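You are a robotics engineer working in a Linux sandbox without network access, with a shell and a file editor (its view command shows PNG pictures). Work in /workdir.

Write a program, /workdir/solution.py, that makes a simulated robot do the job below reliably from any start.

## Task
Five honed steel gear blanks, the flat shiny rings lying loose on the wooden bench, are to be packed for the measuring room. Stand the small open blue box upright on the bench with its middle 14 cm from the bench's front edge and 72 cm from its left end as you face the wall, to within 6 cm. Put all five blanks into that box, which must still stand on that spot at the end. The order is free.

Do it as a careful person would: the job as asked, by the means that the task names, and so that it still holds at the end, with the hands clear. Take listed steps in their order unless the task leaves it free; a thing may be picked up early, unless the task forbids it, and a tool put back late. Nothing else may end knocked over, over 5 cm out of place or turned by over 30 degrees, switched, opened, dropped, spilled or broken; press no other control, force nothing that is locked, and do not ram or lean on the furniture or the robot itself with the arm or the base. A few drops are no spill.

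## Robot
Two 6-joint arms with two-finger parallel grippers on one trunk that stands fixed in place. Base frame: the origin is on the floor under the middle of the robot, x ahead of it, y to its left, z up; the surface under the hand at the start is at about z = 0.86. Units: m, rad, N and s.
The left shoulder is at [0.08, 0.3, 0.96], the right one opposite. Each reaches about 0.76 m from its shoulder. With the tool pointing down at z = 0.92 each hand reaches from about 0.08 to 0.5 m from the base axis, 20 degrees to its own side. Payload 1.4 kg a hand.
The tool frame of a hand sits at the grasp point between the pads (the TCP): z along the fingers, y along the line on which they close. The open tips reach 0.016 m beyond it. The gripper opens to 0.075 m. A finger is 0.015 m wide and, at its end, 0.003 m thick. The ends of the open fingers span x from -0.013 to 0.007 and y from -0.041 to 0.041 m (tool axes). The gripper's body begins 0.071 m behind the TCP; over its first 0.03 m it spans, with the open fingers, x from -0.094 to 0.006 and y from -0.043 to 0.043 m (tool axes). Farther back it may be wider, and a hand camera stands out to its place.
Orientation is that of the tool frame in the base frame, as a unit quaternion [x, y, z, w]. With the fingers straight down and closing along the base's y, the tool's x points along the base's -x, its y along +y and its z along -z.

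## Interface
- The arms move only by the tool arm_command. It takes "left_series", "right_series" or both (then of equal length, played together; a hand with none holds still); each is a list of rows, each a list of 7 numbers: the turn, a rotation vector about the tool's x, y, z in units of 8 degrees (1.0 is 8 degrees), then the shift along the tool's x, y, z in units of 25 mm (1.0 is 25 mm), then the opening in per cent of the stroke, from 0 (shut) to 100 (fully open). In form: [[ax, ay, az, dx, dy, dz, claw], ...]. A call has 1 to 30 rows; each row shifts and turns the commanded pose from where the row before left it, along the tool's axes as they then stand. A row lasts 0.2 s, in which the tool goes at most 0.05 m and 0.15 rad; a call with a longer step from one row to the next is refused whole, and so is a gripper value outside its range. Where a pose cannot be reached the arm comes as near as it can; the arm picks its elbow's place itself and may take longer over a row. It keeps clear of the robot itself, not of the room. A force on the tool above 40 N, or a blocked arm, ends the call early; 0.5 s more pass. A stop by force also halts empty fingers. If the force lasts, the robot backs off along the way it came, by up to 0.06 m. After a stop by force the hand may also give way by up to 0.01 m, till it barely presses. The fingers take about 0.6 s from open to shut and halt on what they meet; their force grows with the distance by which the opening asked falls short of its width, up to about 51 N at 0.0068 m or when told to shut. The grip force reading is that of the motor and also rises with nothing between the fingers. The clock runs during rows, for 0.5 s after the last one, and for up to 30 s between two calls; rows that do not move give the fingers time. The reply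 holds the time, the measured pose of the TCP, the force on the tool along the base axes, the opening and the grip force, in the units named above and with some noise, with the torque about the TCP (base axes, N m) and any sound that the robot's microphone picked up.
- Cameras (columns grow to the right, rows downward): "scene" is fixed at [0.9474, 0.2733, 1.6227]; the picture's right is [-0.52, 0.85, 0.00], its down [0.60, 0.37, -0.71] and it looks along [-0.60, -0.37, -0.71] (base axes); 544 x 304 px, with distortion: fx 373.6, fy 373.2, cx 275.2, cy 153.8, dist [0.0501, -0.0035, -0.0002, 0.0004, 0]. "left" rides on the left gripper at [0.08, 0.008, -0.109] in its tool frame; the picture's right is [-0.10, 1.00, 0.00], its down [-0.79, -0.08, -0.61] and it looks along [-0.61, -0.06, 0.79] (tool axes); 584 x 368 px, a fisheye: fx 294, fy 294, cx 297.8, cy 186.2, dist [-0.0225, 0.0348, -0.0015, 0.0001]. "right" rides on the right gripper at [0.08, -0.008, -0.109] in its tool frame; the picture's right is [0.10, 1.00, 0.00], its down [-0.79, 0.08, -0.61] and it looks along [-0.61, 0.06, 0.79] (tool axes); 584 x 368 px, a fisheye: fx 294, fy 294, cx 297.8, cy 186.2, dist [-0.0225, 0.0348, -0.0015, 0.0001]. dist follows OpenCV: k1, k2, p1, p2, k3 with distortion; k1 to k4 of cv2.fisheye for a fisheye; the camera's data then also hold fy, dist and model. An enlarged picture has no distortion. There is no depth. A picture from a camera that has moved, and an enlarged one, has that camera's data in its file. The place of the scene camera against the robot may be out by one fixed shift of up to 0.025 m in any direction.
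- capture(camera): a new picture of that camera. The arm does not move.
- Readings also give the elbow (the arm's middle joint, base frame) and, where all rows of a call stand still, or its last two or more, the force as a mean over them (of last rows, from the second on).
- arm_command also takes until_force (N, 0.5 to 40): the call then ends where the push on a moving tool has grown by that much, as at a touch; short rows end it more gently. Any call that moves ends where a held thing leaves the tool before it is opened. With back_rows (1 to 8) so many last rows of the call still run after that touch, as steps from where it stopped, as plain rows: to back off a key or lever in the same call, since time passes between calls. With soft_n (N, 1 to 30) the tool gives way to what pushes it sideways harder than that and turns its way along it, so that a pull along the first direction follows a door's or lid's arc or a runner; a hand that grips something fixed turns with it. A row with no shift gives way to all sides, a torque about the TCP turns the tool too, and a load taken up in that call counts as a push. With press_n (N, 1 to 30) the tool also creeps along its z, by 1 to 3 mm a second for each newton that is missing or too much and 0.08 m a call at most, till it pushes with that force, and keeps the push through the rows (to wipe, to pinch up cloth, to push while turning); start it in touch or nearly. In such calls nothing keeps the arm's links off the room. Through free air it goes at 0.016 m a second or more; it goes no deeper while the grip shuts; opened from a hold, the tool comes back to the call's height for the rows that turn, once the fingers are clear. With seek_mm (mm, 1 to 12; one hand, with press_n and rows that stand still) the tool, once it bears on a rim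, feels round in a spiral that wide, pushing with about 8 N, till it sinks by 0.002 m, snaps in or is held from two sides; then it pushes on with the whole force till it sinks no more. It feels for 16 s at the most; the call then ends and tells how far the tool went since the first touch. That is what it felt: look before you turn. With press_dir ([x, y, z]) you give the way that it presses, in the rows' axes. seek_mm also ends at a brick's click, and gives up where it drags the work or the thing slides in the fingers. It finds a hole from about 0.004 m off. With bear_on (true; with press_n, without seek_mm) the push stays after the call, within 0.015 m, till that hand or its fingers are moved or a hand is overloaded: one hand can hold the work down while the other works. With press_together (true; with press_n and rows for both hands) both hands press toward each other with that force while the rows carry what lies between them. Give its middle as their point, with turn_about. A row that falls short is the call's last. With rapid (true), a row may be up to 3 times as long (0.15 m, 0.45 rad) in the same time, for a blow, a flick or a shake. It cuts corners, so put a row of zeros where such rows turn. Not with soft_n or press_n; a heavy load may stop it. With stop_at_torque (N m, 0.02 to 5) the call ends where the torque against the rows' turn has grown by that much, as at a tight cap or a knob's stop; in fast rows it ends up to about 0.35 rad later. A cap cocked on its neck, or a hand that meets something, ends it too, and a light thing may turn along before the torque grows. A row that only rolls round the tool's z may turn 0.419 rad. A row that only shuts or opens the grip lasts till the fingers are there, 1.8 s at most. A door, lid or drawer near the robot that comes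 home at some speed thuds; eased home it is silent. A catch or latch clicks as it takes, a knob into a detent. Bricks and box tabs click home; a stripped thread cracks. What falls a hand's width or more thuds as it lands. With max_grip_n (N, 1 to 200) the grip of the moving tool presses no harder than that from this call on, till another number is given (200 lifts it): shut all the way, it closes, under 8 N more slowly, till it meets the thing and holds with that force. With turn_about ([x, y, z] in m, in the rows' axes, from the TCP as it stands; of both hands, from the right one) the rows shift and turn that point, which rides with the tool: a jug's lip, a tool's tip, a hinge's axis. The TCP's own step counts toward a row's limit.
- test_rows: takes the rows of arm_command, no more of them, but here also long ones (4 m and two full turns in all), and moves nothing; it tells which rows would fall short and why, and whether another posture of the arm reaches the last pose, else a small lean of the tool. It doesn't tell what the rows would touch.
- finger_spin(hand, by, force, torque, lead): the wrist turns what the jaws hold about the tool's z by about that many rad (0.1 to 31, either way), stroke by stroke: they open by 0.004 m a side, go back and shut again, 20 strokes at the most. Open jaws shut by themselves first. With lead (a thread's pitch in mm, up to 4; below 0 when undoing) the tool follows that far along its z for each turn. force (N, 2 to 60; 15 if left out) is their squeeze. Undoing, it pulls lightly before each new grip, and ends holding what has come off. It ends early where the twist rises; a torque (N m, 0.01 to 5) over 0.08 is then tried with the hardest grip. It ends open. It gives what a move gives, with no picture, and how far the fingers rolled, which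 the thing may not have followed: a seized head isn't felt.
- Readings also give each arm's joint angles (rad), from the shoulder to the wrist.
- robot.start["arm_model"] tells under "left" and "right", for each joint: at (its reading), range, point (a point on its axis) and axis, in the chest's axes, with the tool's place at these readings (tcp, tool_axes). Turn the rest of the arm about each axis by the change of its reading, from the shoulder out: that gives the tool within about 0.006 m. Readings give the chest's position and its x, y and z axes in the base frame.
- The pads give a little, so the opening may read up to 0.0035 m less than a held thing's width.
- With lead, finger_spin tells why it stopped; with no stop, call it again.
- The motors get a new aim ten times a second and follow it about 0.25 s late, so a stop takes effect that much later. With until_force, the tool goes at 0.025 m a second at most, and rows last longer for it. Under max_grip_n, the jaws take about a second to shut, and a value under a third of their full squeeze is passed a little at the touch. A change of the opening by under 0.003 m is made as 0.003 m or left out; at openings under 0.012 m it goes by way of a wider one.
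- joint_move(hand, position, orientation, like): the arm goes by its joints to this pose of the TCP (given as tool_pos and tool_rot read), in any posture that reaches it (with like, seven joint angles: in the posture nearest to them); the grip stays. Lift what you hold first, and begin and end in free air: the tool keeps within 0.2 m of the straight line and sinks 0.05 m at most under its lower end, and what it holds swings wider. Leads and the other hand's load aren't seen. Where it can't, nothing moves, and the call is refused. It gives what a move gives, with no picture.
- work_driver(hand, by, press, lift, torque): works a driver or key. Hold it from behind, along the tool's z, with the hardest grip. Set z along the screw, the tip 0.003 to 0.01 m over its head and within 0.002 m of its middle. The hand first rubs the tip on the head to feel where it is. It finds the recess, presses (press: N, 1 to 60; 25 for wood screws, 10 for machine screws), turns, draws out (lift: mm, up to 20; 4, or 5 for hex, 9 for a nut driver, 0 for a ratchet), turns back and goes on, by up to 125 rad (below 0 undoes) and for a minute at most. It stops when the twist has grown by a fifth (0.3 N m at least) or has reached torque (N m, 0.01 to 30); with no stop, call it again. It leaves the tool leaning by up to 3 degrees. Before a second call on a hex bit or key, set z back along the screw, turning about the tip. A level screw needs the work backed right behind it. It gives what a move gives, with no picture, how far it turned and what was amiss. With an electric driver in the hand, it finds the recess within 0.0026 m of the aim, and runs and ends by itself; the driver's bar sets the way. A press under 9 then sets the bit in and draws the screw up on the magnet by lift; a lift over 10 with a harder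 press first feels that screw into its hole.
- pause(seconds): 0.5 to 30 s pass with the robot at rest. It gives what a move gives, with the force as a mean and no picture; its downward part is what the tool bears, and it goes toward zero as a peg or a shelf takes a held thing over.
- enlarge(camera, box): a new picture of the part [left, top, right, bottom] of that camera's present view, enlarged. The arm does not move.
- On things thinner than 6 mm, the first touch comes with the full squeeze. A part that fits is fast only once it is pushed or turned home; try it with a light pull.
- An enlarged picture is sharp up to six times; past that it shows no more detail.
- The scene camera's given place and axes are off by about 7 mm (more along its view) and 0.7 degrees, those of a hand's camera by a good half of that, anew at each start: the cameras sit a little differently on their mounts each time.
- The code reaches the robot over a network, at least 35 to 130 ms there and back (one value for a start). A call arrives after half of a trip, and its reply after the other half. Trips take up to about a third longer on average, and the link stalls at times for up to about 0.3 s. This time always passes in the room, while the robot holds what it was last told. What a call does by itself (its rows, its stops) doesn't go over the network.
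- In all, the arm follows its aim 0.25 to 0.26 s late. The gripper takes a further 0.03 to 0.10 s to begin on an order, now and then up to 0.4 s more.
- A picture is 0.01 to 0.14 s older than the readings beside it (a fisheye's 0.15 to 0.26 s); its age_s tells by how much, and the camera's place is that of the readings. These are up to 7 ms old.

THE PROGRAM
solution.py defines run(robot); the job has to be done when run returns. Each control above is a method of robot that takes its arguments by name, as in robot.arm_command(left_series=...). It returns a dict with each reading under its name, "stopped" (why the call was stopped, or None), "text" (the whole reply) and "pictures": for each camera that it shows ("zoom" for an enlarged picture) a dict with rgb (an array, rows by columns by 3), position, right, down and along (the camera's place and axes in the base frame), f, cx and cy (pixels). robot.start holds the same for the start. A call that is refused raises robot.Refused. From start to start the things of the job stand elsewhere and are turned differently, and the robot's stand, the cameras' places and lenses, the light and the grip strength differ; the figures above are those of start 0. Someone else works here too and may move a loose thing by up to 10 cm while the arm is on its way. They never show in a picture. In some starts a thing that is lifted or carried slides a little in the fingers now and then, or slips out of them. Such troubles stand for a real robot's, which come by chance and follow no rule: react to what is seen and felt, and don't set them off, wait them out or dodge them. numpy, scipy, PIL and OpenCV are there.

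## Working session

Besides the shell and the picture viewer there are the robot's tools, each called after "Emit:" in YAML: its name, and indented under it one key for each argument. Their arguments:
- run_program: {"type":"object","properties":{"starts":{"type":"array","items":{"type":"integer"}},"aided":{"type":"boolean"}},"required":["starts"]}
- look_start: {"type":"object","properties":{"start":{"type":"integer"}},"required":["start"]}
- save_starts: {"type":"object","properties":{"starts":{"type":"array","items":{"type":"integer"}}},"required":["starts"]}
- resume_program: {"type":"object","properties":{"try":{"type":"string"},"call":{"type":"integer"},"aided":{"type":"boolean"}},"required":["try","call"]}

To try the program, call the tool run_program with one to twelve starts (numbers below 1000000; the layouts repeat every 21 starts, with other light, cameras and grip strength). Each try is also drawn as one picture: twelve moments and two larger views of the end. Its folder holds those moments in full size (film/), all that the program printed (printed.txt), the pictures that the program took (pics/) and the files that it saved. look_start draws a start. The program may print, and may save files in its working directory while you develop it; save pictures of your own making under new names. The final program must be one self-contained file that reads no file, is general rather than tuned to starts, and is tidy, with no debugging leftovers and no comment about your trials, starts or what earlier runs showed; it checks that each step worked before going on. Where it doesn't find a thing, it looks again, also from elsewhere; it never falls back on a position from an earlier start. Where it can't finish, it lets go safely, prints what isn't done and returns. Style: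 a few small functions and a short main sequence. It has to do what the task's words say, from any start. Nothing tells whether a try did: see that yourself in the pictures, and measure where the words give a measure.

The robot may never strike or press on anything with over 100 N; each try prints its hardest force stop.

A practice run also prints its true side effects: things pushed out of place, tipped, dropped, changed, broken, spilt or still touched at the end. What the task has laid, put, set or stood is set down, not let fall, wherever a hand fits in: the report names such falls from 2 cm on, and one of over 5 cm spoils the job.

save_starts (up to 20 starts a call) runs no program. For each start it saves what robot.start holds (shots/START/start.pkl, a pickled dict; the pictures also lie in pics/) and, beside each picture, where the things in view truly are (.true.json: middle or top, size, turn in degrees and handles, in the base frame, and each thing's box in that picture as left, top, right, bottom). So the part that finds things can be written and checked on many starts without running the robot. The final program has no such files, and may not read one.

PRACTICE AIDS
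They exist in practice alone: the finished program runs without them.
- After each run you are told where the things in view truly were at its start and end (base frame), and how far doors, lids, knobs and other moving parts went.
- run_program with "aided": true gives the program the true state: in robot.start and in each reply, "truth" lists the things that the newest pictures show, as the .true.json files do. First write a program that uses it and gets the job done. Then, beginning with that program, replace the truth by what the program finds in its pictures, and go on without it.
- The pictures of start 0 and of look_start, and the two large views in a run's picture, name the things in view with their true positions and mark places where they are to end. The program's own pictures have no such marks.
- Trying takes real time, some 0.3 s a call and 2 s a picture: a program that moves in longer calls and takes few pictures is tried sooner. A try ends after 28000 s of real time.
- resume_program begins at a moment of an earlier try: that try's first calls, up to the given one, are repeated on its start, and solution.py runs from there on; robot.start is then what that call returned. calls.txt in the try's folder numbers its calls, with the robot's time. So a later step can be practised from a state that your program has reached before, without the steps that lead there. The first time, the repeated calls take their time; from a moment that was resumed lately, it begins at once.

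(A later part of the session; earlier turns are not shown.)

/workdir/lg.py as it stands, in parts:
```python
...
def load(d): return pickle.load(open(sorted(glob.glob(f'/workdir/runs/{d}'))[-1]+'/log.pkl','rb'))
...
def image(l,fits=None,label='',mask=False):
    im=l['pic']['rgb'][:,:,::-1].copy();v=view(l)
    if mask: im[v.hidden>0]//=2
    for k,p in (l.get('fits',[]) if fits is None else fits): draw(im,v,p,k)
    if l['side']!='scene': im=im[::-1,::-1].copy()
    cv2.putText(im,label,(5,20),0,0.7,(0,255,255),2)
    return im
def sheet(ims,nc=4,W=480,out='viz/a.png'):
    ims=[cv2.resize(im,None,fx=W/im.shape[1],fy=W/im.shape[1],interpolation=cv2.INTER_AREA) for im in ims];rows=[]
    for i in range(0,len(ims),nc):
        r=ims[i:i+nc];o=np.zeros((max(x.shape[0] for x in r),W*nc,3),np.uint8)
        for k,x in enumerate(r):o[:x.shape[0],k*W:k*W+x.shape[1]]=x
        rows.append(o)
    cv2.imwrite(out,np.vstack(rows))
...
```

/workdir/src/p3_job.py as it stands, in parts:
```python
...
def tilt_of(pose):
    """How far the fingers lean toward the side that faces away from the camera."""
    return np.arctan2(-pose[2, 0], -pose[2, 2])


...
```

```bash
cd /workdir && cat > tr.sh <<'E'
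#!/bin/sh
# usage: tr.sh run from to   (calls range)
awk -v a=$2 -v b=$3 '{n=substr($2,2)+0; if(n>=a && n<=b) print}' /workdir/runs/$1/trace.txt | grep -v -E "find_box|${4:-XXXX}" | sed -E 's/^ *[0-9.]+ //; s/  +/ /g; s/ F\[[^]]*\]//; s/0\.([0-9]{3})[0-9]/.\1/g; s/(move|left|right) (left|right) /\1 /' | cut -c1-170
E
chmod +x tr.sh; ./tr.sh 008_start2 20 135
```

```text
#20 move <.542 -.081 1.0100 y24.4 t33.0 r0.0> miss [-2.2 1.3 0. ] 0.3 w.075
#21 look L8 None
#21 level_by [.632 -.040 .867 y90.7 n-0.9,-0.9] lean [ 0.4 1.2 -0.2] rise -.005
#21 inspect_box (right, [.629 -.042 .860 y90.7 n0.0,0.0])
#22 move <.405 -.039 1.0100 y37.0 t33.0 r0.0> miss [ 0.2 -1.7 -3.1] 0.8 w.075
#23 look L9 None
#24 move <.300 -.330 1.0800 y8.6 t34.0 r0.0> miss [0.2 1.3 4.3] 1.4 w.075
#24 plan_box (right, (.012, .837, -1), 3.1416)
#24 > carry_box (right, [.629 -.042 .860 y90.7 n0.0,0.0], (.012, .837, -1), [.484 .005], 3.1416)
#25 move <.529 -.044 1.0100 y0.7 t33.0 r0.0> miss [ 1.3 -1.1 -1.8] 0.4 w.030
#26 look L10 None
#26 level_by [.630 -.042 .857 y90.9 n0.3,-0.7] lean [ 1. 0.9 -0.6] rise -.002
#28 move <.626 -.092 .985 y0.9 t48.0 r0.0> miss [-0.2 0.6 0. ] 0.1 w.030
#29 move <.626 -.092 .976 y0.9 t48.0 r0.0> miss [0.2 0.8 2.2] 0.4 w.030
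#30 look L11 None
#30 level_by [.631 -.051 .863 y90.3 n-0.4,0.3] lean [ 0.8 1.3 -0.4] rise -.006
#31 move <.626 -.099 .976 y0.3 t48.0 r0.0> miss [ 1. -1.4 -0.2] 0.3 w.030
#32 look L12 None
#32 level_by [.630 -.050 .860 y90.3 n0.0,0.1] lean [ 0.7 1.3 -0.3] rise -.006
#34 move <.626 -.099 .931 y0.3 t48.0 r0.0> miss [1.7 0.8 6.8] 0.7 w.030
#34 FAILED carry_box the fingers came down on something
#35 move <.300 .330 1.0800 y-8.6 t34.0 r0.0> miss [ 2. 1.2 -0.4] 0.3 w.075
#36 move <.627 -.098 .985 y0.3 t48.6 r0.2> miss [-0.1 -0.3 2.9] 0.3 w.030
#37 move <.300 -.330 1.0800 y8.6 t34.0 r0.0> miss [-0.4 0.5 -1. ] 0.2 w.030
#37 > inspect_box (., (left, right), [.629 -.042 .860 y90.7 n0.0,0.0])
#39 move <.524 -.100 1.0100 y23.2 t33.0 r0.0> miss [ 1.1 -2.5 -0.8] 0.7 w.030
#40 look L14 None
#41 move <.539 -.084 1.0100 y24.2 t33.0 r0.0> miss [-1.2 1.2 0.3] 0.5 w.030
#42 look L15 None
#42 level_by [.630 -.044 .857 y90.6 n-0.2,0.2] lean [ 0.4 1.3 -0.1] rise -.004
#42 inspect_box (right, [.630 -.043 .860 y90.6 n0.0,0.0])
#43 move <.405 -.039 1.0100 y37.0 t33.0 r0.0> miss [ 0.8 -0.3 -1.7] 1.1 w.030
#44 look L16 None
#45 move <.300 -.330 1.0800 y8.6 t34.0 r0.0> miss [1.6 1.5 1.8] 1.2 w.030
#45 plan_box (right, (.010, .837, -1), 3.1416)
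#45 > carry_box (right, [.630 -.043 .860 y90.6 n0.0,0.0], (.010, .837, -1), [.484 .005], 3.1416)
#46 move <.530 -.044 1.0100 y0.6 t33.0 r0.0> miss [ 0.8 -2.5 0.4] 0.1 w.030
#47 look L17 None
#47 level_by [.629 -.042 .857 y90.8 n0.4,-0.9] lean [ 1.2 1. -0.6] rise -.002
#49 move <.626 -.093 .985 y0.8 t48.0 r0.0> miss [ 0.4 0.1 -4.8] 0.6 w.030
#51 move <.626 -.093 .976 y0.8 t48.0 r0.0> miss [-0.9 -0.1 -0.3] 0.2 w.030
#52 look L18 None
#52 level_by [.631 -.051 .862 y90.2 n-0.2,0.3] lean [ 0.9 1.1 -0.3] rise -.005
#54 move <.626 -.099 .976 y0.2 t48.0 r0.0> miss [ 0.9 -0. -1.4] 0.4 w.030
#55 look L19 None
#55 level_by [.631 -.050 .860 y90.1 n-0.1,-0.0] lean [ 1. 1.2 -0.4] rise -.006
#57 move <.626 -.099 .931 y0.1 t48.0 r0.0> miss [2.2 1.1 6.8] 0.8 w.030
#57 FAILED carry_box the fingers came down on something
#58 move <.300 .330 1.0800 y-8.6 t34.0 r0.0> miss [-0.9 -0.8 1.4] 0.4 w.075
#59 move <.628 -.098 .985 y0.0 t48.6 r0.5> miss [ 0. -0.4 3.6] 0.8 w.030
#60 move <.300 -.330 1.0800 y8.6 t34.0 r0.0> miss [ 0.7 0. -0.7] 0.6 w.030
#60 > inspect_box (., (left, right), [.630 -.043 .860 y90.6 n0.0,0.0])
#62 move <.524 -.100 1.0100 y23.2 t33.0 r0.0> miss [ 0.7 -2.2 -1.1] 0.6 w.030
#63 look L21 None
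#64 move <.539 -.085 1.0100 y24.1 t33.0 r0.0> miss [0.2 0.1 0. ] 0.5 w.030
#65 look L22 None
#65 level_by [.631 -.045 .859 y90.6 n-0.3,0.4] lean [ 0.5 1.4 -0.1] rise -.004
#65 inspect_box (right, [.630 -.043 .860 y90.6 n0.0,0.0])
#66 move <.405 -.039 1.0100 y37.0 t33.0 r0.0> miss [ 0.9 -0.4 -3. ] 0.8 w.030
#67 look L23 None
#68 move <.300 -.330 1.0800 y8.6 t34.0 r0.0> miss [-0.9 -1. 0.1] 1.0 w.030
#68 plan_box (right, (.009, .837, -1), 3.1416)
#68 > carry_box (right, [.630 -.043 .860 y90.6 n0.0,0.0], (.009, .837, -1), [.484 .005], 3.1416)
#69 move <.530 -.044 1.0100 y0.6 t33.0 r0.0> miss [-1.8 3.7 2.4] 0.9 w.030
#70 look L24 None
#70 level_by [.629 -.042 .857 y90.6 n0.4,-0.8] lean [ 1.1 1. -0.5] rise -.002
#72 move <.626 -.093 .985 y0.6 t48.0 r0.0> miss [ 0.4 -0.1 -3.3] 0.5 w.030
#73 move <.626 -.093 .976 y0.6 t48.0 r0.0> miss [1.1 0.1 2.3] 0.4 w.030
#74 look L25 None
#74 level_by [.631 -.051 .863 y90.1 n-0.3,0.5] lean [ 0.8 1.3 -0.2] rise -.006
#76 move <.626 -.098 .931 y0.1 t48.0 r0.0> miss [0.5 1.4 5.6] 0.8 w.030
#77 grip w.002 f51.9
#79 move <.626 -.097 .966 y0.5 t48.4 r0.4> miss [ 0.3 -0.4 0.4] 0.3 w.002
#80 move <.594 -.097 .966 y0.5 t48.4 r0.4> miss [-1.4 -2.2 -4.3] 0.7 w.002
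#81 TEXT time: 127.2 | right joints allow a turn about the tool's z of: [2.269, -1.745] | stopped in row 12 (right hand): the held thing left the tool; the commanded pose
#81 FAILED move the right arm stopped: stopped in row 12 (right hand): the held thing left the tool; the commanded pose is now the measured one
#81 FAILED carry_box the right arm stopped: stopped in row 12 (right hand): the held thing left the tool; the commanded pose is now the measured one
#82 move <.300 .330 1.0800 y-8.6 t34.0 r0.0> miss [ 1.5 0.7 -3.6] 0.9 w.075
#83 relax <.568 -.049 .977 y42.8 t50.2 r-0.2>
#84 grip w.010 f0.0
#85 move <.568 -.049 .985 y42.8 t50.2 r-0.2> miss [ 0. -0.1 0.8] 0.0 w.010
#86 move <.300 -.330 1.0800 y8.6 t34.0 r0.0> miss [ 1.2 -0.3 0.8] 0.6 w.010
#86 > inspect_box (., (left, right), [.630 -.043 .860 y90.6 n0.0,0.0])
#88 move <.443 -.077 1.0100 y30.1 t33.0 r0.0> miss [-0.7 -0.3 -1.5] 0.4 w.010
#89 look L27 None
#90 move <.463 -.058 1.0100 y30.9 t33.0 r0.0> miss [0.1 0.1 0.1] 0.2 w.010
#91 look L28 None
#91 level_by [.548 -.007 .857 y121.5 n-0.2,-0.1] lean [ 0.8 1.5 -0.1] rise -.003
#91 inspect_box (right, [.548 -.007 .860 y121.5 n0.0,0.0])
#92 move <.405 -.039 1.0100 y37.0 t33.0 r0.0> miss [-0.1 -1.7 -3.1] 0.5 w.010
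#93 look L29 None
#94 move <.300 -.330 1.0800 y8.6 t34.0 r0.0> miss [0.6 1.1 4.2] 1.0 w.010
#94 plan_box (left, (-1.0202, .558, -1), 3.1416)
#94 > carry_box (left, [.548 -.007 .860 y121.5 n0.0,0.0], (-1.0202, .558, -1), [.484 .005], 3.1416)
#96 move <.496 .077 1.0100 y-58.5 t33.0 r0.0> miss [-0.5 1.1 -4.4] 0.6 w.030
#97 look L30 None
#97 level_by [.550 -.028 .867 y119.3 n-1.5,2.0] lean [ 0.2 2.5 -0.2] rise -.002
#98 move <.488 -.050 .985 y-60.8 t32.0 r0.0> miss [-0.2 -2.1 4.1] 0.6 w.030
#100 move <.488 -.050 .977 y-60.8 t32.0 r0.0> miss [ 0.4 -1.9 7.4] 1.1 w.030
#101 look L31 None
#101 level_by [.546 -.028 .866 y119.5 n-0.2,0.1] lean [ 0.3 2.6 -0.2] rise -.008
#103 move <.488 -.054 .932 y-60.5 t32.0 r0.0> miss [ 0.1 -0.7 -0.9] 0.5 w.030
#104 grip w.002 f52.2
#105 move <.488 -.056 .961 y-61.0 t32.0 r0.2> miss [-1.1 0.9 0.2] 0.1 w.002
#106 move <.485 -.056 .961 y-61.0 t32.0 r0.2> miss [-0.3 0.4 1.9] 0.0 w.002
#108 move <.481 -.058 .961 y-0.5 t32.0 r0.2> miss [-0.2 -0.4 3.9] 0.8 w.002
#109 move <.481 -.058 .951 y-0.5 t32.0 r0.2> miss [ 0.6 -0.8 -1.9] 0.8 w.002
#110 move <.481 -.058 .935 y-0.5 t32.0 r0.2> miss [ 0.6 -0.1 2.3] 0.7 w.002
#111 move <.481 -.058 .923 y-0.5 t32.0 r0.2> miss [-0.5 3.3 7.3] 0.7 w.002
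#112 move <.481 -.058 .916 y-0.5 t32.0 r0.2> miss [-1.7 0.5 12.2] 0.7 w.002
#112 lower -.002
#113 relax <.478 -.058 .930 y-1.1 t32.4 r-0.2>
#114 grip w.011 f0.0
#115 move <.478 -.058 .985 y-1.2 t32.4 r-0.3> miss [ 1.1 -0.4 -0.6] 2.1 w.011
#115 carry_box None
#117 move <.300 .330 1.0800 y-8.6 t34.0 r0.0> miss [-0.4 0.2 -0.1] 0.2 w.011
#117 > inspect_box (., (left, right), [.548 -.007 .860 y121.5 n0.0,0.0])
#119 move <.386 .063 1.0100 y-35.9 t33.0 r0.0> miss [-0.9 1.2 -1.3] 0.6 w.011
#120 look L33 None
#121 move <.398 .058 1.0100 y-35.6 t33.0 r0.0> miss [0.9 0. 0.3] 0.6 w.011
#122 look L34 None
#122 level_by [.480 .002 .853 y-1.1 n1.4,0.7] lean [-0.8 1.9 0.5] rise -.003
#122 inspect_box (left, [.484 .004 .860 y-1.1 n0.0,0.0])
#123 move <.300 .330 1.0800 y-8.6 t34.0 r0.0> miss [ 1.1 -1.8 1.8] 0.3 w.011
#124 move <.300 -.330 1.0800 y8.6 t34.0 r0.0> miss [-0.2 -1.3 -4.3] 1.1 w.010
#125 look L35 None
#126 look L36 None
#126 survey ([.382 .273 .872 y-0.0 n0.0,0.0], [.400 -.195 .872 y-0.0 n0.0,0.0], [.432 .134 .872 y-0.0 n0.0,0.0], [.511 .281 .872 y-0.0 n0.0,0.0], [.513 -.183 .872 y-0.0 n
#126 plan_pick (.017, left, [.511 .281 .872 y-0.0 n0.0,0.0], (-.020, .384, 1))
#126 > pick_blank (left, [.511 .281 .872 y-0.0 n0.0,0.0], (-.020, .384, 1), .344)
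#127 move <.507 .307 .985 y-1.2 t22.0 r0.0> miss [-1.2 0.9 1.3] 0.2 w.046
#128 look L37 zoom
#128 level_by [.511 .280 .868 y0.0 n-1.2,-0.0] lean [-0.8 3.1 0.5] rise .000
#130 move <.504 .307 .908 y-1.2 t22.0 r0.0> miss [-0.2 0.4 -0.3] 0.4 w.046
#131 look L38 zoom
#131 level_by [.510 .280 .873 y0.0 n-0.4,-0.3] lean [-0.5 3.5 0.4] rise -.001
#134 move <.505 .306 .878 y-1.2 t22.0 r0.0> miss [0.8 1.4 1.4] 0.3 w.046
#135 grip w.027 f52.2
```

```bash
cd /workdir && ./tr.sh 008_start2 135 178; echo; ./tr.sh 008_start2 255 330 "look|level_by|move <.300"; grep TEXT runs/008_start2/trace.txt | cut -c1-420
```

```text
#135 grip w.027 f52.2
#137 move <.506 .308 .909 y-0.9 t22.2 r-0.0> miss [-1.7 0.3 -1.9] 0.7 w.027
#138 look L39 zoom
#138 sight_held in hand [-0.002 -.027 .008] world [.509 .281 .900 y-0.3 n1.1,-0.4]
#138 pick_blank <-.002 -.027 .008 y-0.7 t-22.7 r-0.6>
#138 > stack_blank (left, <-.002 -.027 .008 y-0.7 t-22.7 r-0.6>, 1, [.484 .004 .860 y-1.1 n0.0,0.0], 0)
#139 move <.495 .183 .907 y-1.1 t22.7 r0.0> miss [-1.1 -0.2 3. ] 0.2 w.027
#140 move <.493 .183 .985 y-1.0 t22.9 r0.0> miss [ 0.6 0.4 -4.9] 0.1 w.027
#141 move <.429 .013 .985 y-1.1 t22.7 r0.0> miss [-0.9 0.3 3.9] 0.3 w.027
#142 look L40 None
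#142 level_by [.477 -.000 .858 y-1.5 n1.3,2.9] lean [-3.1 2.2 1.6] rise -.001
#143 look L41 zoom
#143 sight_held in hand [-.002 -.028 .009] world [.434 -.013 .980 y-0.3 n-1.9,-3.1]
#144 move <.428 .014 .977 y-1.3 t24.2 r2.7> miss [-0.2 -0.1 -2.4] 0.7 w.027
#146 move <.475 .016 .977 y-1.5 t22.3 r0.0> miss [-0.4 0.5 -4.9] 0.8 w.026
#147 look L42 None
#147 level_by [.484 .007 .862 y-2.1 n-0.2,0.4] lean [-3.5 2.4 1.8] rise -.003
#148 look L43 zoom
#148 sight_held in hand [-.000 -.027 0.012 ] world [.479 -.010 .958 y-0.6 n-3.2,-1.0]
#149 move <.475 .017 .977 y-1.6 t21.4 r0.8> miss [ 0.7 -1. 1.7] 0.5 w.026
#150 move <.479 .019 .977 y-2.1 t18.3 r0.0> miss [ 1.2 0.9 -0.3] 0.3 w.026
#151 look L44 None
#151 level_by [.486 .006 .862 y-2.3 n-0.6,0.7] lean [-4.2 3.1 2. ] rise -.005
#152 look L45 zoom
#152 sight_held in hand [-.001 -.028 .011] world [.485 -.008 .962 y-1.1 n-0.2,-0.9]
#153 move <.480 .019 .960 y-2.3 t17.7 r0.0> miss [-0.1 0.6 -0.8] 0.4 w.026
#154 move <.480 .019 .945 y-2.3 t17.7 r0.0> miss [-0.7 0.3 -1.3] 0.4 w.026
#155 move <.480 .019 .930 y-2.3 t17.7 r0.0> miss [ 0. 0.9 -0.6] 0.4 w.026
#156 move <.480 .019 .915 y-2.3 t17.7 r0.0> miss [-0.7 -0.8 0.7] 0.2 w.026
#157 move <.480 .019 .902 y-2.3 t17.7 r0.0> miss [ 0.4 1.3 -0.6] 0.4 w.026
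#158 move <.480 .019 .887 y-2.3 t17.7 r0.0> miss [-0.3 -0.2 -1.1] 0.2 w.026
#159 move <.480 .019 .872 y-2.3 t17.7 r0.0> miss [ 1.1 0.4 12. ] 0.7 w.026
#159 lower -.001
#160 relax <.481 .020 .884 y-2.9 t17.9 r-0.2>
#161 grip w.035 f0.0
#163 move <.482 .019 .985 y-2.9 t18.2 r-0.3> miss [ 0.2 -1.9 -3.3] 0.3 w.035
#163 stack_blank [.485 .008 .860 y-2.3 n0.0,0.0]
#165 move <.300 .330 1.0800 y-8.6 t34.0 r0.0> miss [ 1.8 1.7 -3.3] 1.0 w.035
#166 move <.300 -.330 1.0800 y8.6 t34.0 r0.0> miss [-1.2 1.3 2.7] 0.8 w.010
#167 look L46 None
#168 look L47 None
#168 survey ([.380 .290 .872 y-0.0 n0.0,0.0], [.400 -.193 .872 y-0.0 n0.0,0.0], [.428 .154 .872 y-0.0 n0.0,0.0], [.513 -.180 .872 y-0.0 n0.0,0.0])
#168 plan_pick (.017, left, [.428 .154 .872 y-0.0 n0.0,0.0], (-.188, .384, 1))
#168 > pick_blank (left, [.428 .154 .872 y-0.0 n0.0,0.0], (-.188, .384, 1), .344)
#169 move <.428 .181 .985 y-10.8 t22.0 r0.0> miss [ 0.5 -0.2 4. ] 0.7 w.045
#170 look L48 zoom
#170 level_by [.436 .131 .865 y-0.0 n0.4,-1.6] lean [-2.8 2.4 1.4] rise -.000
#171 move <.437 .154 .908 y-10.8 t22.0 r0.0> miss [-0.6 0. 0.9] 0.5 w.045
#172 look L49 zoom
#172 level_by [.436 .125 .872 y-0.0 n0.1,-0.8] lean [-2.1 2.2 1.1] rise -.001
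#174 move <.436 .151 .878 y-10.8 t22.0 r0.0> miss [-0.9 0.7 1. ] 0.2 w.045
#175 grip w.028 f51.9
#177 move <.436 .152 .908 y-11.0 t21.9 r0.4> miss [-0.6 2.5 -2. ] 0.7 w.028
#178 look L50 zoom
#178 sight_held in hand [-.001 -.028 .009] world [.435 .126 .898 y0.2 n-0.3,-1.6]
#178 pick_blank <-.001 -.028 .009 y-10.0 t-21.0 r-4.7>
#178 > stack_blank (left, <-.001 -.028 .009 y-10.0 t-21.0 r-4.7>, 1, [.485 .008 .860 y-2.3 n0.0,0.0], 1)

#256 move <.401 .066 1.0100 y-34.4 t33.0 r0.0> miss [ 1. -0. -0.2] 0.2 w.037
#258 move <.404 .064 1.0100 y-34.3 t33.0 r0.0> miss [-1.4 1.1 -0.1] 0.3 w.037
#259 inspect_box (left, [.484 .003 .860 y-1.0 n0.0,0.0])
#260 move <.300 .330 1.0800 y-8.6 t34.0 r0.0> miss [ 0.6 -1.3 3. ] 0.8 w.037
#261 move <.300 -.330 1.0800 y8.6 t34.0 r0.0> miss [ 0.7 -0.4 -1.9] 0.8 w.046
#263 survey ([.399 -.200 .872 y-0.0 n0.0,0.0], [.549 -.151 .872 y-0.0 n0.0,0.0])
#263 plan_pick (.017, right, [.549 -.151 .872 y-0.0 n0.0,0.0], (.147, .384, -1))
#263 > pick_blank (right, [.549 -.151 .872 y-0.0 n0.0,0.0], (.147, .384, -1), .344)
#264 move <.548 -.178 .985 y8.5 t22.0 r0.0> miss [-0.2 -0.7 4. ] 0.6 w.046
#266 move <.551 -.170 .908 y8.5 t22.0 r0.0> miss [-1.3 1.6 -1.2] 0.5 w.046
#269 move <.552 -.165 .878 y8.5 t22.0 r0.0> miss [ 0.3 -1.6 3.5] 0.5 w.046
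#270 grip w.028 f52.3
#273 move <.553 -.168 .911 y8.1 t22.5 r-1.1> miss [-1.5 0.1 -8. ] 1.1 w.028
#274 sight_held in hand [-.002 .027 .010] world [.554 -.140 .894 y0.1 n1.0,0.5]
#274 pick_blank <-.002 .027 .010 y7.8 t-22.3 r2.5>
#274 > stack_blank (right, <-.002 .027 .010 y7.8 t-22.3 r2.5>, -1, [.484 .003 .860 y-1.0 n0.0,0.0], 3)
#275 TEXT time: 397.6 | right joints allow a turn about the tool's z of: [1.92, -2.269] | stopped in row 4 (right hand): the held thing left the tool; the commanded pose 
#275 FAILED move the right arm stopped: stopped in row 4 (right hand): the held thing left the tool; the commanded pose is now the measured one
#275 FAILED stack_blank the right arm stopped: stopped in row 4 (right hand): the held thing left the tool; the commanded pose is now the measured one
#276 move <.300 .330 1.0800 y-8.6 t34.0 r0.0> miss [ 0.8 0.5 -4.4] 1.2 w.037
#277 relax <.559 -.166 .954 y7.8 t24.3 r-0.3>
#278 grip w.010 f0.1
#279 move <.559 -.166 .985 y7.8 t24.3 r-0.3> miss [ 0. -0.1 0.9] 0.6 w.010
#280 move <.300 -.330 1.0800 y8.6 t34.0 r0.0> miss [-0.7 1.2 3.1] 0.7 w.010
#280 > inspect_box (., (left, right), [.484 .003 .860 y-1.0 n0.0,0.0])
#282 move <.402 .060 1.0100 y-35.0 t33.0 r0.0> miss [1.5 2.2 2.4] 0.4 w.037
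#284 move <.402 .059 1.0100 y-35.1 t33.0 r0.0> miss [0.7 0.1 0.6] 0.3 w.037
#285 inspect_box (left, [.484 .002 .860 y-0.8 n0.0,0.0])
#286 move <.300 .330 1.0800 y-8.6 t34.0 r0.0> miss [-0.6 -1.8 -0.7] 0.5 w.037
#287 move <.300 -.330 1.0800 y8.6 t34.0 r0.0> miss [ 0. -1.8 1.5] 0.4 w.010
#289 survey ([.398 -.201 .872 y-0.0 n0.0,0.0], [.549 -.155 .872 y-0.0 n0.0,0.0], [.763 -.715 .872 y-0.0 n0.0,0.0])
#289 plan_pick (.017, right, [.549 -.155 .872 y-0.0 n0.0,0.0], (.143, .384, -1))
#289 > pick_blank (right, [.549 -.155 .872 y-0.0 n0.0,0.0], (.143, .384, -1), .344)
#290 move <.548 -.182 .985 y8.2 t22.0 r0.0> miss [0.5 1.7 1. ] 0.6 w.046
#292 move <.552 -.172 .908 y8.2 t22.0 r0.0> miss [-0.7 -2.2 -1.6] 0.7 w.046
#294 move <.553 -.168 .908 y8.2 t22.0 r0.0> miss [-0.3 1.7 -0.6] 0.3 w.046
#297 move <.553 -.168 .878 y8.2 t22.0 r0.0> miss [1.1 1. 3.1] 0.5 w.046
#298 grip w.027 f52.3
#300 move <.554 -.171 .910 y8.0 t22.7 r-0.7> miss [ 0.8 0.4 -1.9] 0.5 w.027
#301 sight_held in hand [-.001 .028 .009] world [.556 -.142 .900 y-0.1 n0.5,0.6]
#301 pick_blank <-.001 .028 .009 y7.4 t-22.7 r3.0>
#301 > stack_blank (right, <-.001 .028 .009 y7.4 t-22.7 r3.0>, -1, [.484 .002 .860 y-0.8 n0.0,0.0], 3)
#302 move <.555 -.171 .985 y7.9 t22.3 r-0.6> miss [-0.6 0.4 -4.4] 0.5 w.027
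#303 move <.429 -.015 .985 y-0.8 t22.8 r0.0> miss [-3.1 1.2 -1.3] 0.7 w.027
#305 sight_held in hand [.003 .025 .007] world [.426 .012 .972 y-8.2 n-5.5,-1.3]
#306 move <.426 -.013 .977 y-0.4 t23.6 r-0.0> miss [-0.6 -0.8 -2.9] 0.3 w.027
#307 move <.485 .004 .977 y1.0 t18.1 r0.0> miss [-0.6 -0.8 -1.5] 4.5 w.027
#309 sight_held in hand [.003 .025 .007] world [.483 .030 .963 y-6.6 n-4.1,-3.3]
#310 move <.484 .004 .977 y1.4 t22.3 r1.8> miss [-0.6 -0.8 4.7] 1.0 w.027
#312 move <.490 .002 .977 y0.8 t18.1 r0.0> miss [-1.6 -0.9 -9. ] 4.6 w.027
#314 sight_held in hand [.003 .025 .007] world [.487 .027 .964 y-6.4 n-4.0,-4.2]
#315 move <.488 .001 .957 y1.0 t18.1 r0.0> miss [-3.2 -2.3 -2. ] 3.3 w.027
#316 move <.488 .001 .941 y1.0 t18.1 r0.0> miss [-8.9 -6.6 -8.3] 1.3 w.027
#317 move <.488 .001 .919 y1.0 t18.1 r0.0> miss [-12.7 -7.3 0.7] 2.3 w.027
#318 move <.488 .001 .905 y1.0 t18.1 r0.0> miss [-13.7 -10.3 14. ] 7.3 w.027
#318 lower .000
 127.2 #81      TEXT time: 127.2 | right joints allow a turn about the tool's z of: [2.269, -1.745] | stopped in row 12 (right hand): the held thing left the tool; the commanded pose is now the measured one
 397.6 #275      TEXT time: 397.6 | right joints allow a turn about the tool's z of: [1.92, -2.269] | stopped in row 4 (right hand): the held thing left the tool; the commanded pose is now the measured one
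```

```bash
cd /workdir && python lg.py 008_start2 11,31,38-46,48-52 4 480
```

```text
(no output)
```

View /workdir/viz/a.png

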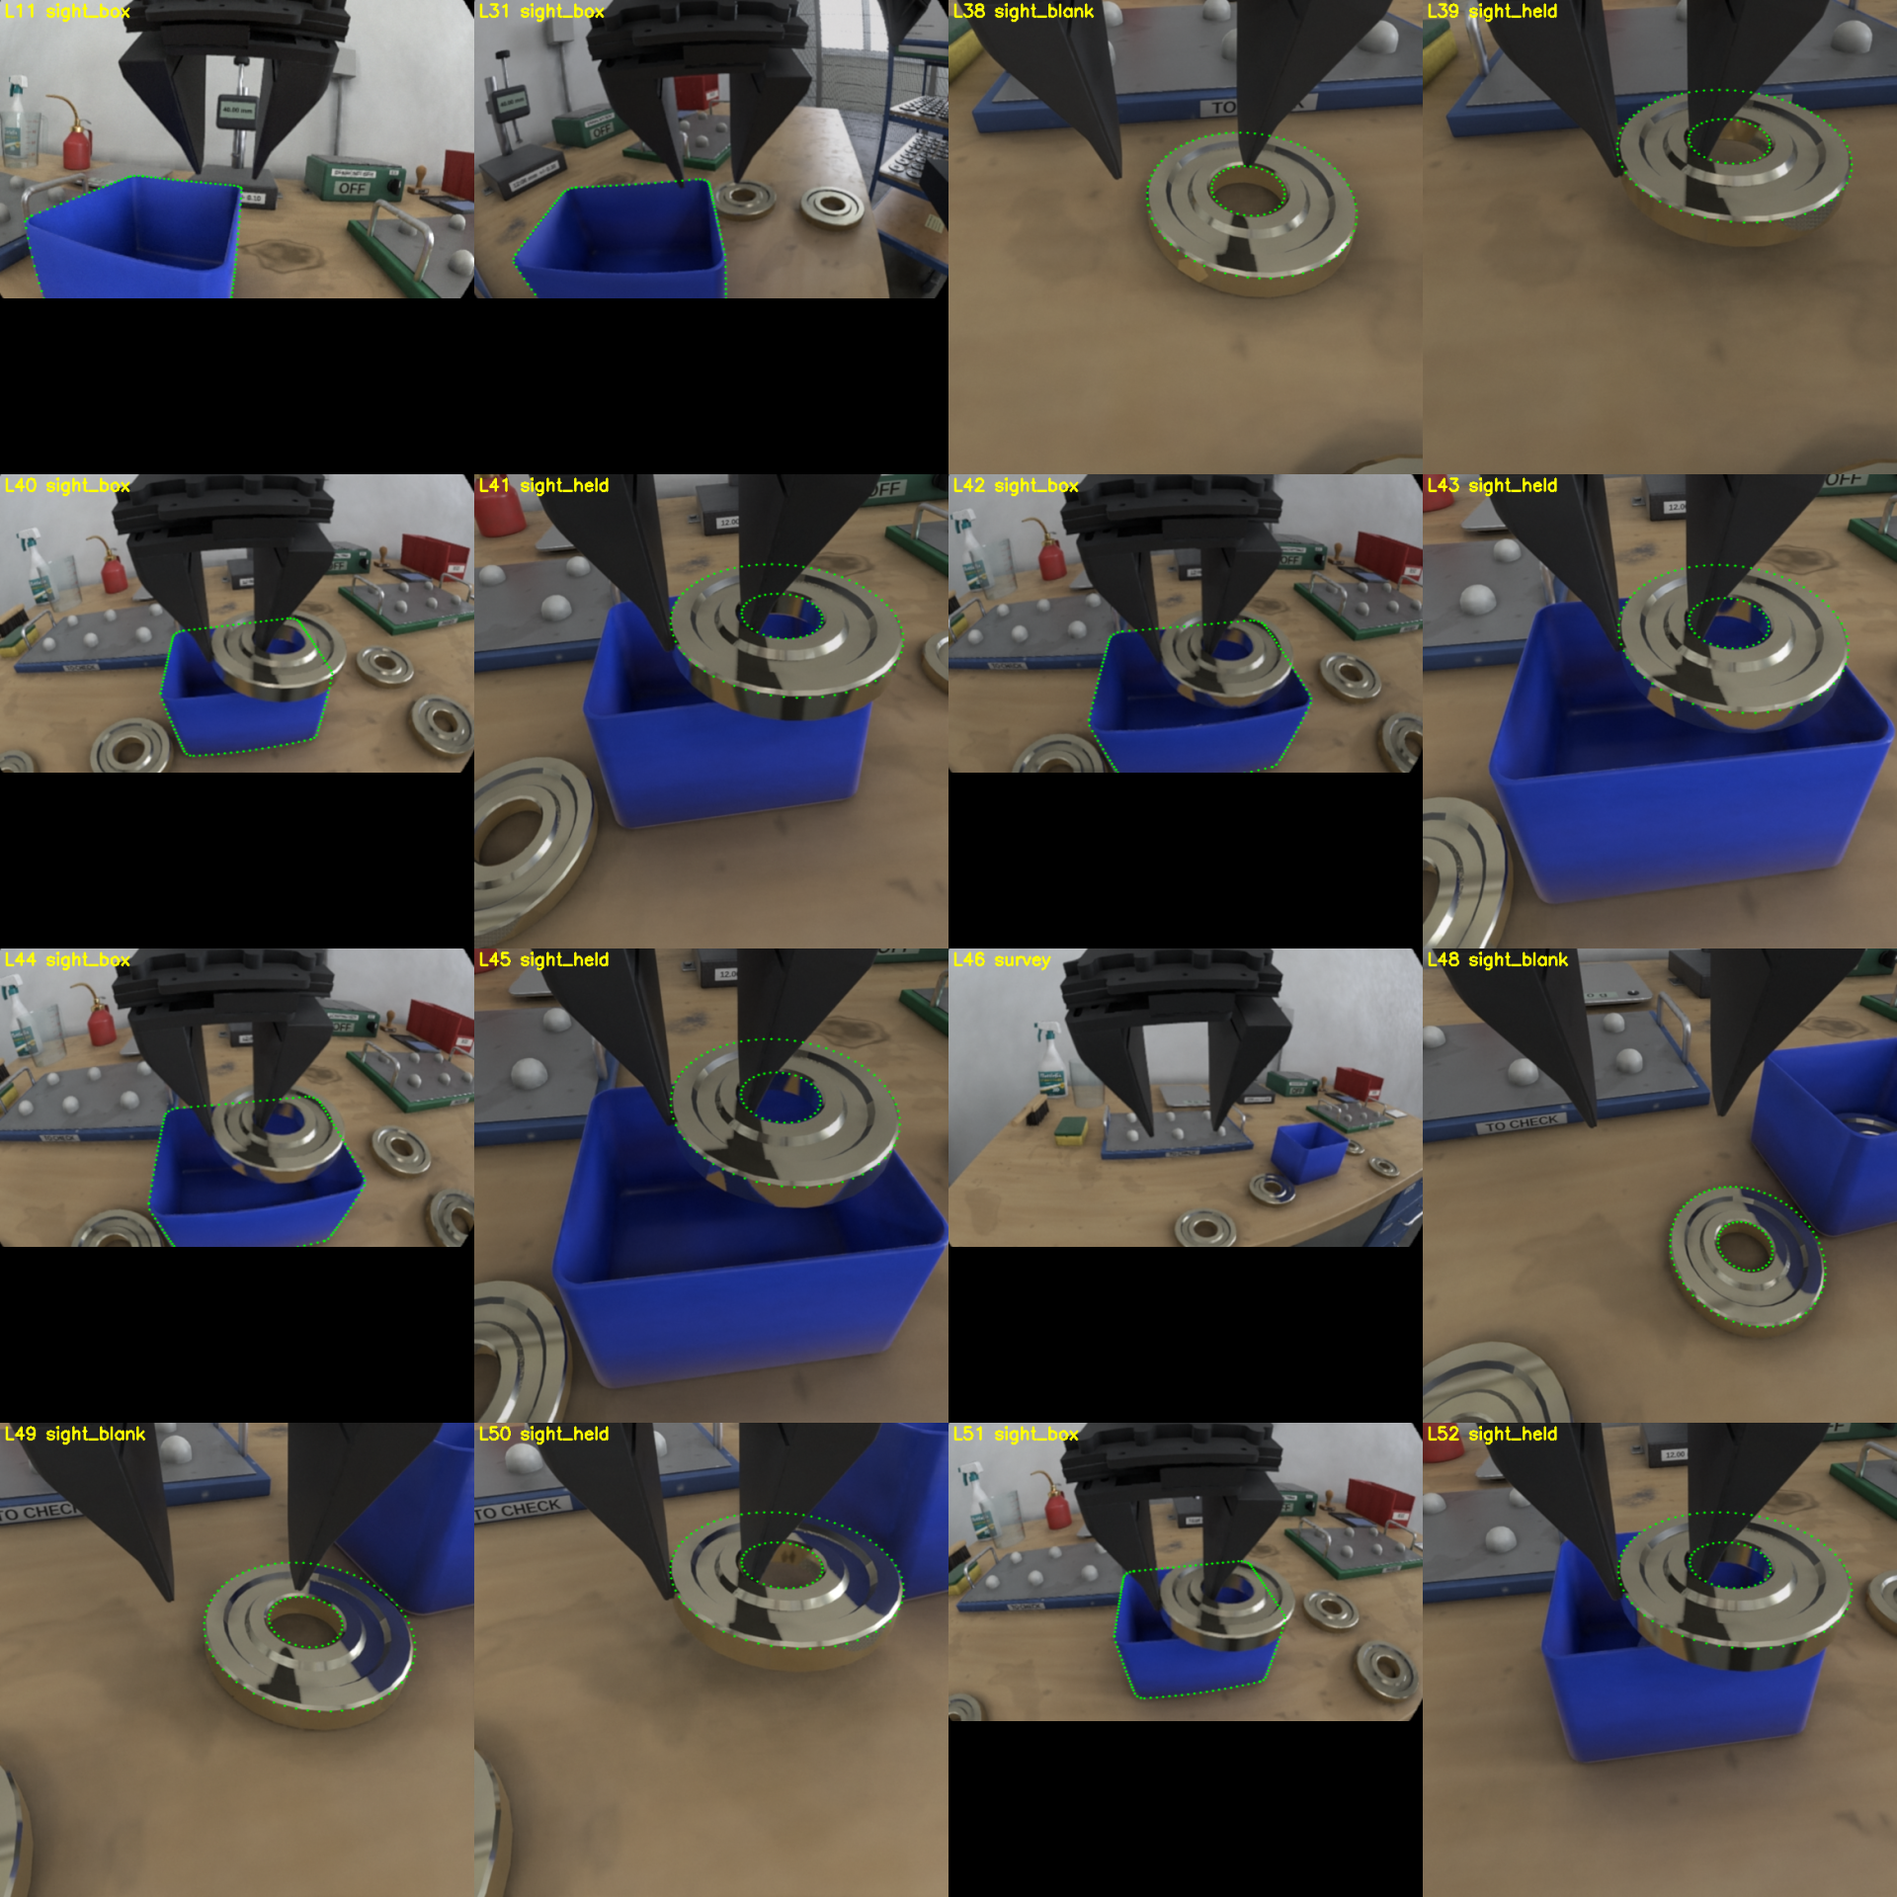

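```bash
cd /workdir && python - <<'E'
from lg import *
L=load('008_start2');ims=[]
for i,l in enumerate(L):
    if l['tag']=='sight_held':
        f=[inv(l['hand'])@p for k,p in l.get('fits',[])]
        print(i,l['call'],l['side'],l['opening'],[(p[:3,3],np.degrees(tilt_of(inv(p))).round(1),np.degrees(np.arcsin(p[1,2])).round(1)) for p in f])
        ims.append(image(l,label=str(i))[40:380,110:584] if l['side']=='left' else image(l,label=str(i))[40:380,0:474])
sheet(ims[4:],4,474)
E
```

```text
39 138 left 0.0278 [(array([-0.002 , -0.0274,  0.0086]), np.float64(22.7), np.float64(-0.3))]
41 143 left 0.0279 [(array([-0.0021, -0.0281,  0.0098]), np.float64(22.3), np.float64(-0.4))]
43 148 left 0.0268 [(array([-0.0008, -0.0277,  0.012 ]), np.float64(18.3), np.float64(-0.3))]
45 152 left 0.0268 [(array([-0.0017, -0.0281,  0.0119]), np.float64(17.7), np.float64(-0.1))]
50 178 left 0.0283 [(array([-0.0018, -0.0281,  0.0093]), np.float64(21.5), np.float64(-0.8))]
52 182 left 0.0283 [(array([-0.0017, -0.0281,  0.0092]), np.float64(21.6), np.float64(-0.7))]
54 187 left 0.0281 [(array([-0.0014, -0.0279,  0.0104]), np.float64(18.8), np.float64(-0.3))]
56 192 left 0.0281 [(array([-0.0014, -0.0282,  0.0107]), np.float64(18.8), np.float64(-0.3))]
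61 216 left 0.0283 [(array([-0.0019, -0.0282,  0.0093]), np.float64(22.3), np.float64(0.6))]
63 221 left 0.0283 [(array([-0.002 , -0.028 ,  0.0092]), np.float64(22.6), np.float64(0.2))]
65 227 left 0.0283 [(array([-0.0023, -0.028 ,  0.0093]), np.float64(22.6), np.float64(0.4))]
67 232 left 0.0283 [(array([-0.002 , -0.0278,  0.0094]), np.float64(22.8), np.float64(0.4))]
80 274 right 0.0281 [(array([-0.0028,  0.0278,  0.0102]), np.float64(22.4), np.float64(-0.7))]
89 301 right 0.0274 [(array([-0.0017,  0.0284,  0.0094]), np.float64(22.8), np.float64(-0.0))]
91 305 right 0.0274 [(array([0.0035, 0.0259, 0.0073]), np.float64(18.1), np.float64(-1.4))]
93 309 right 0.0274 []
95 314 right 0.0274 []
```

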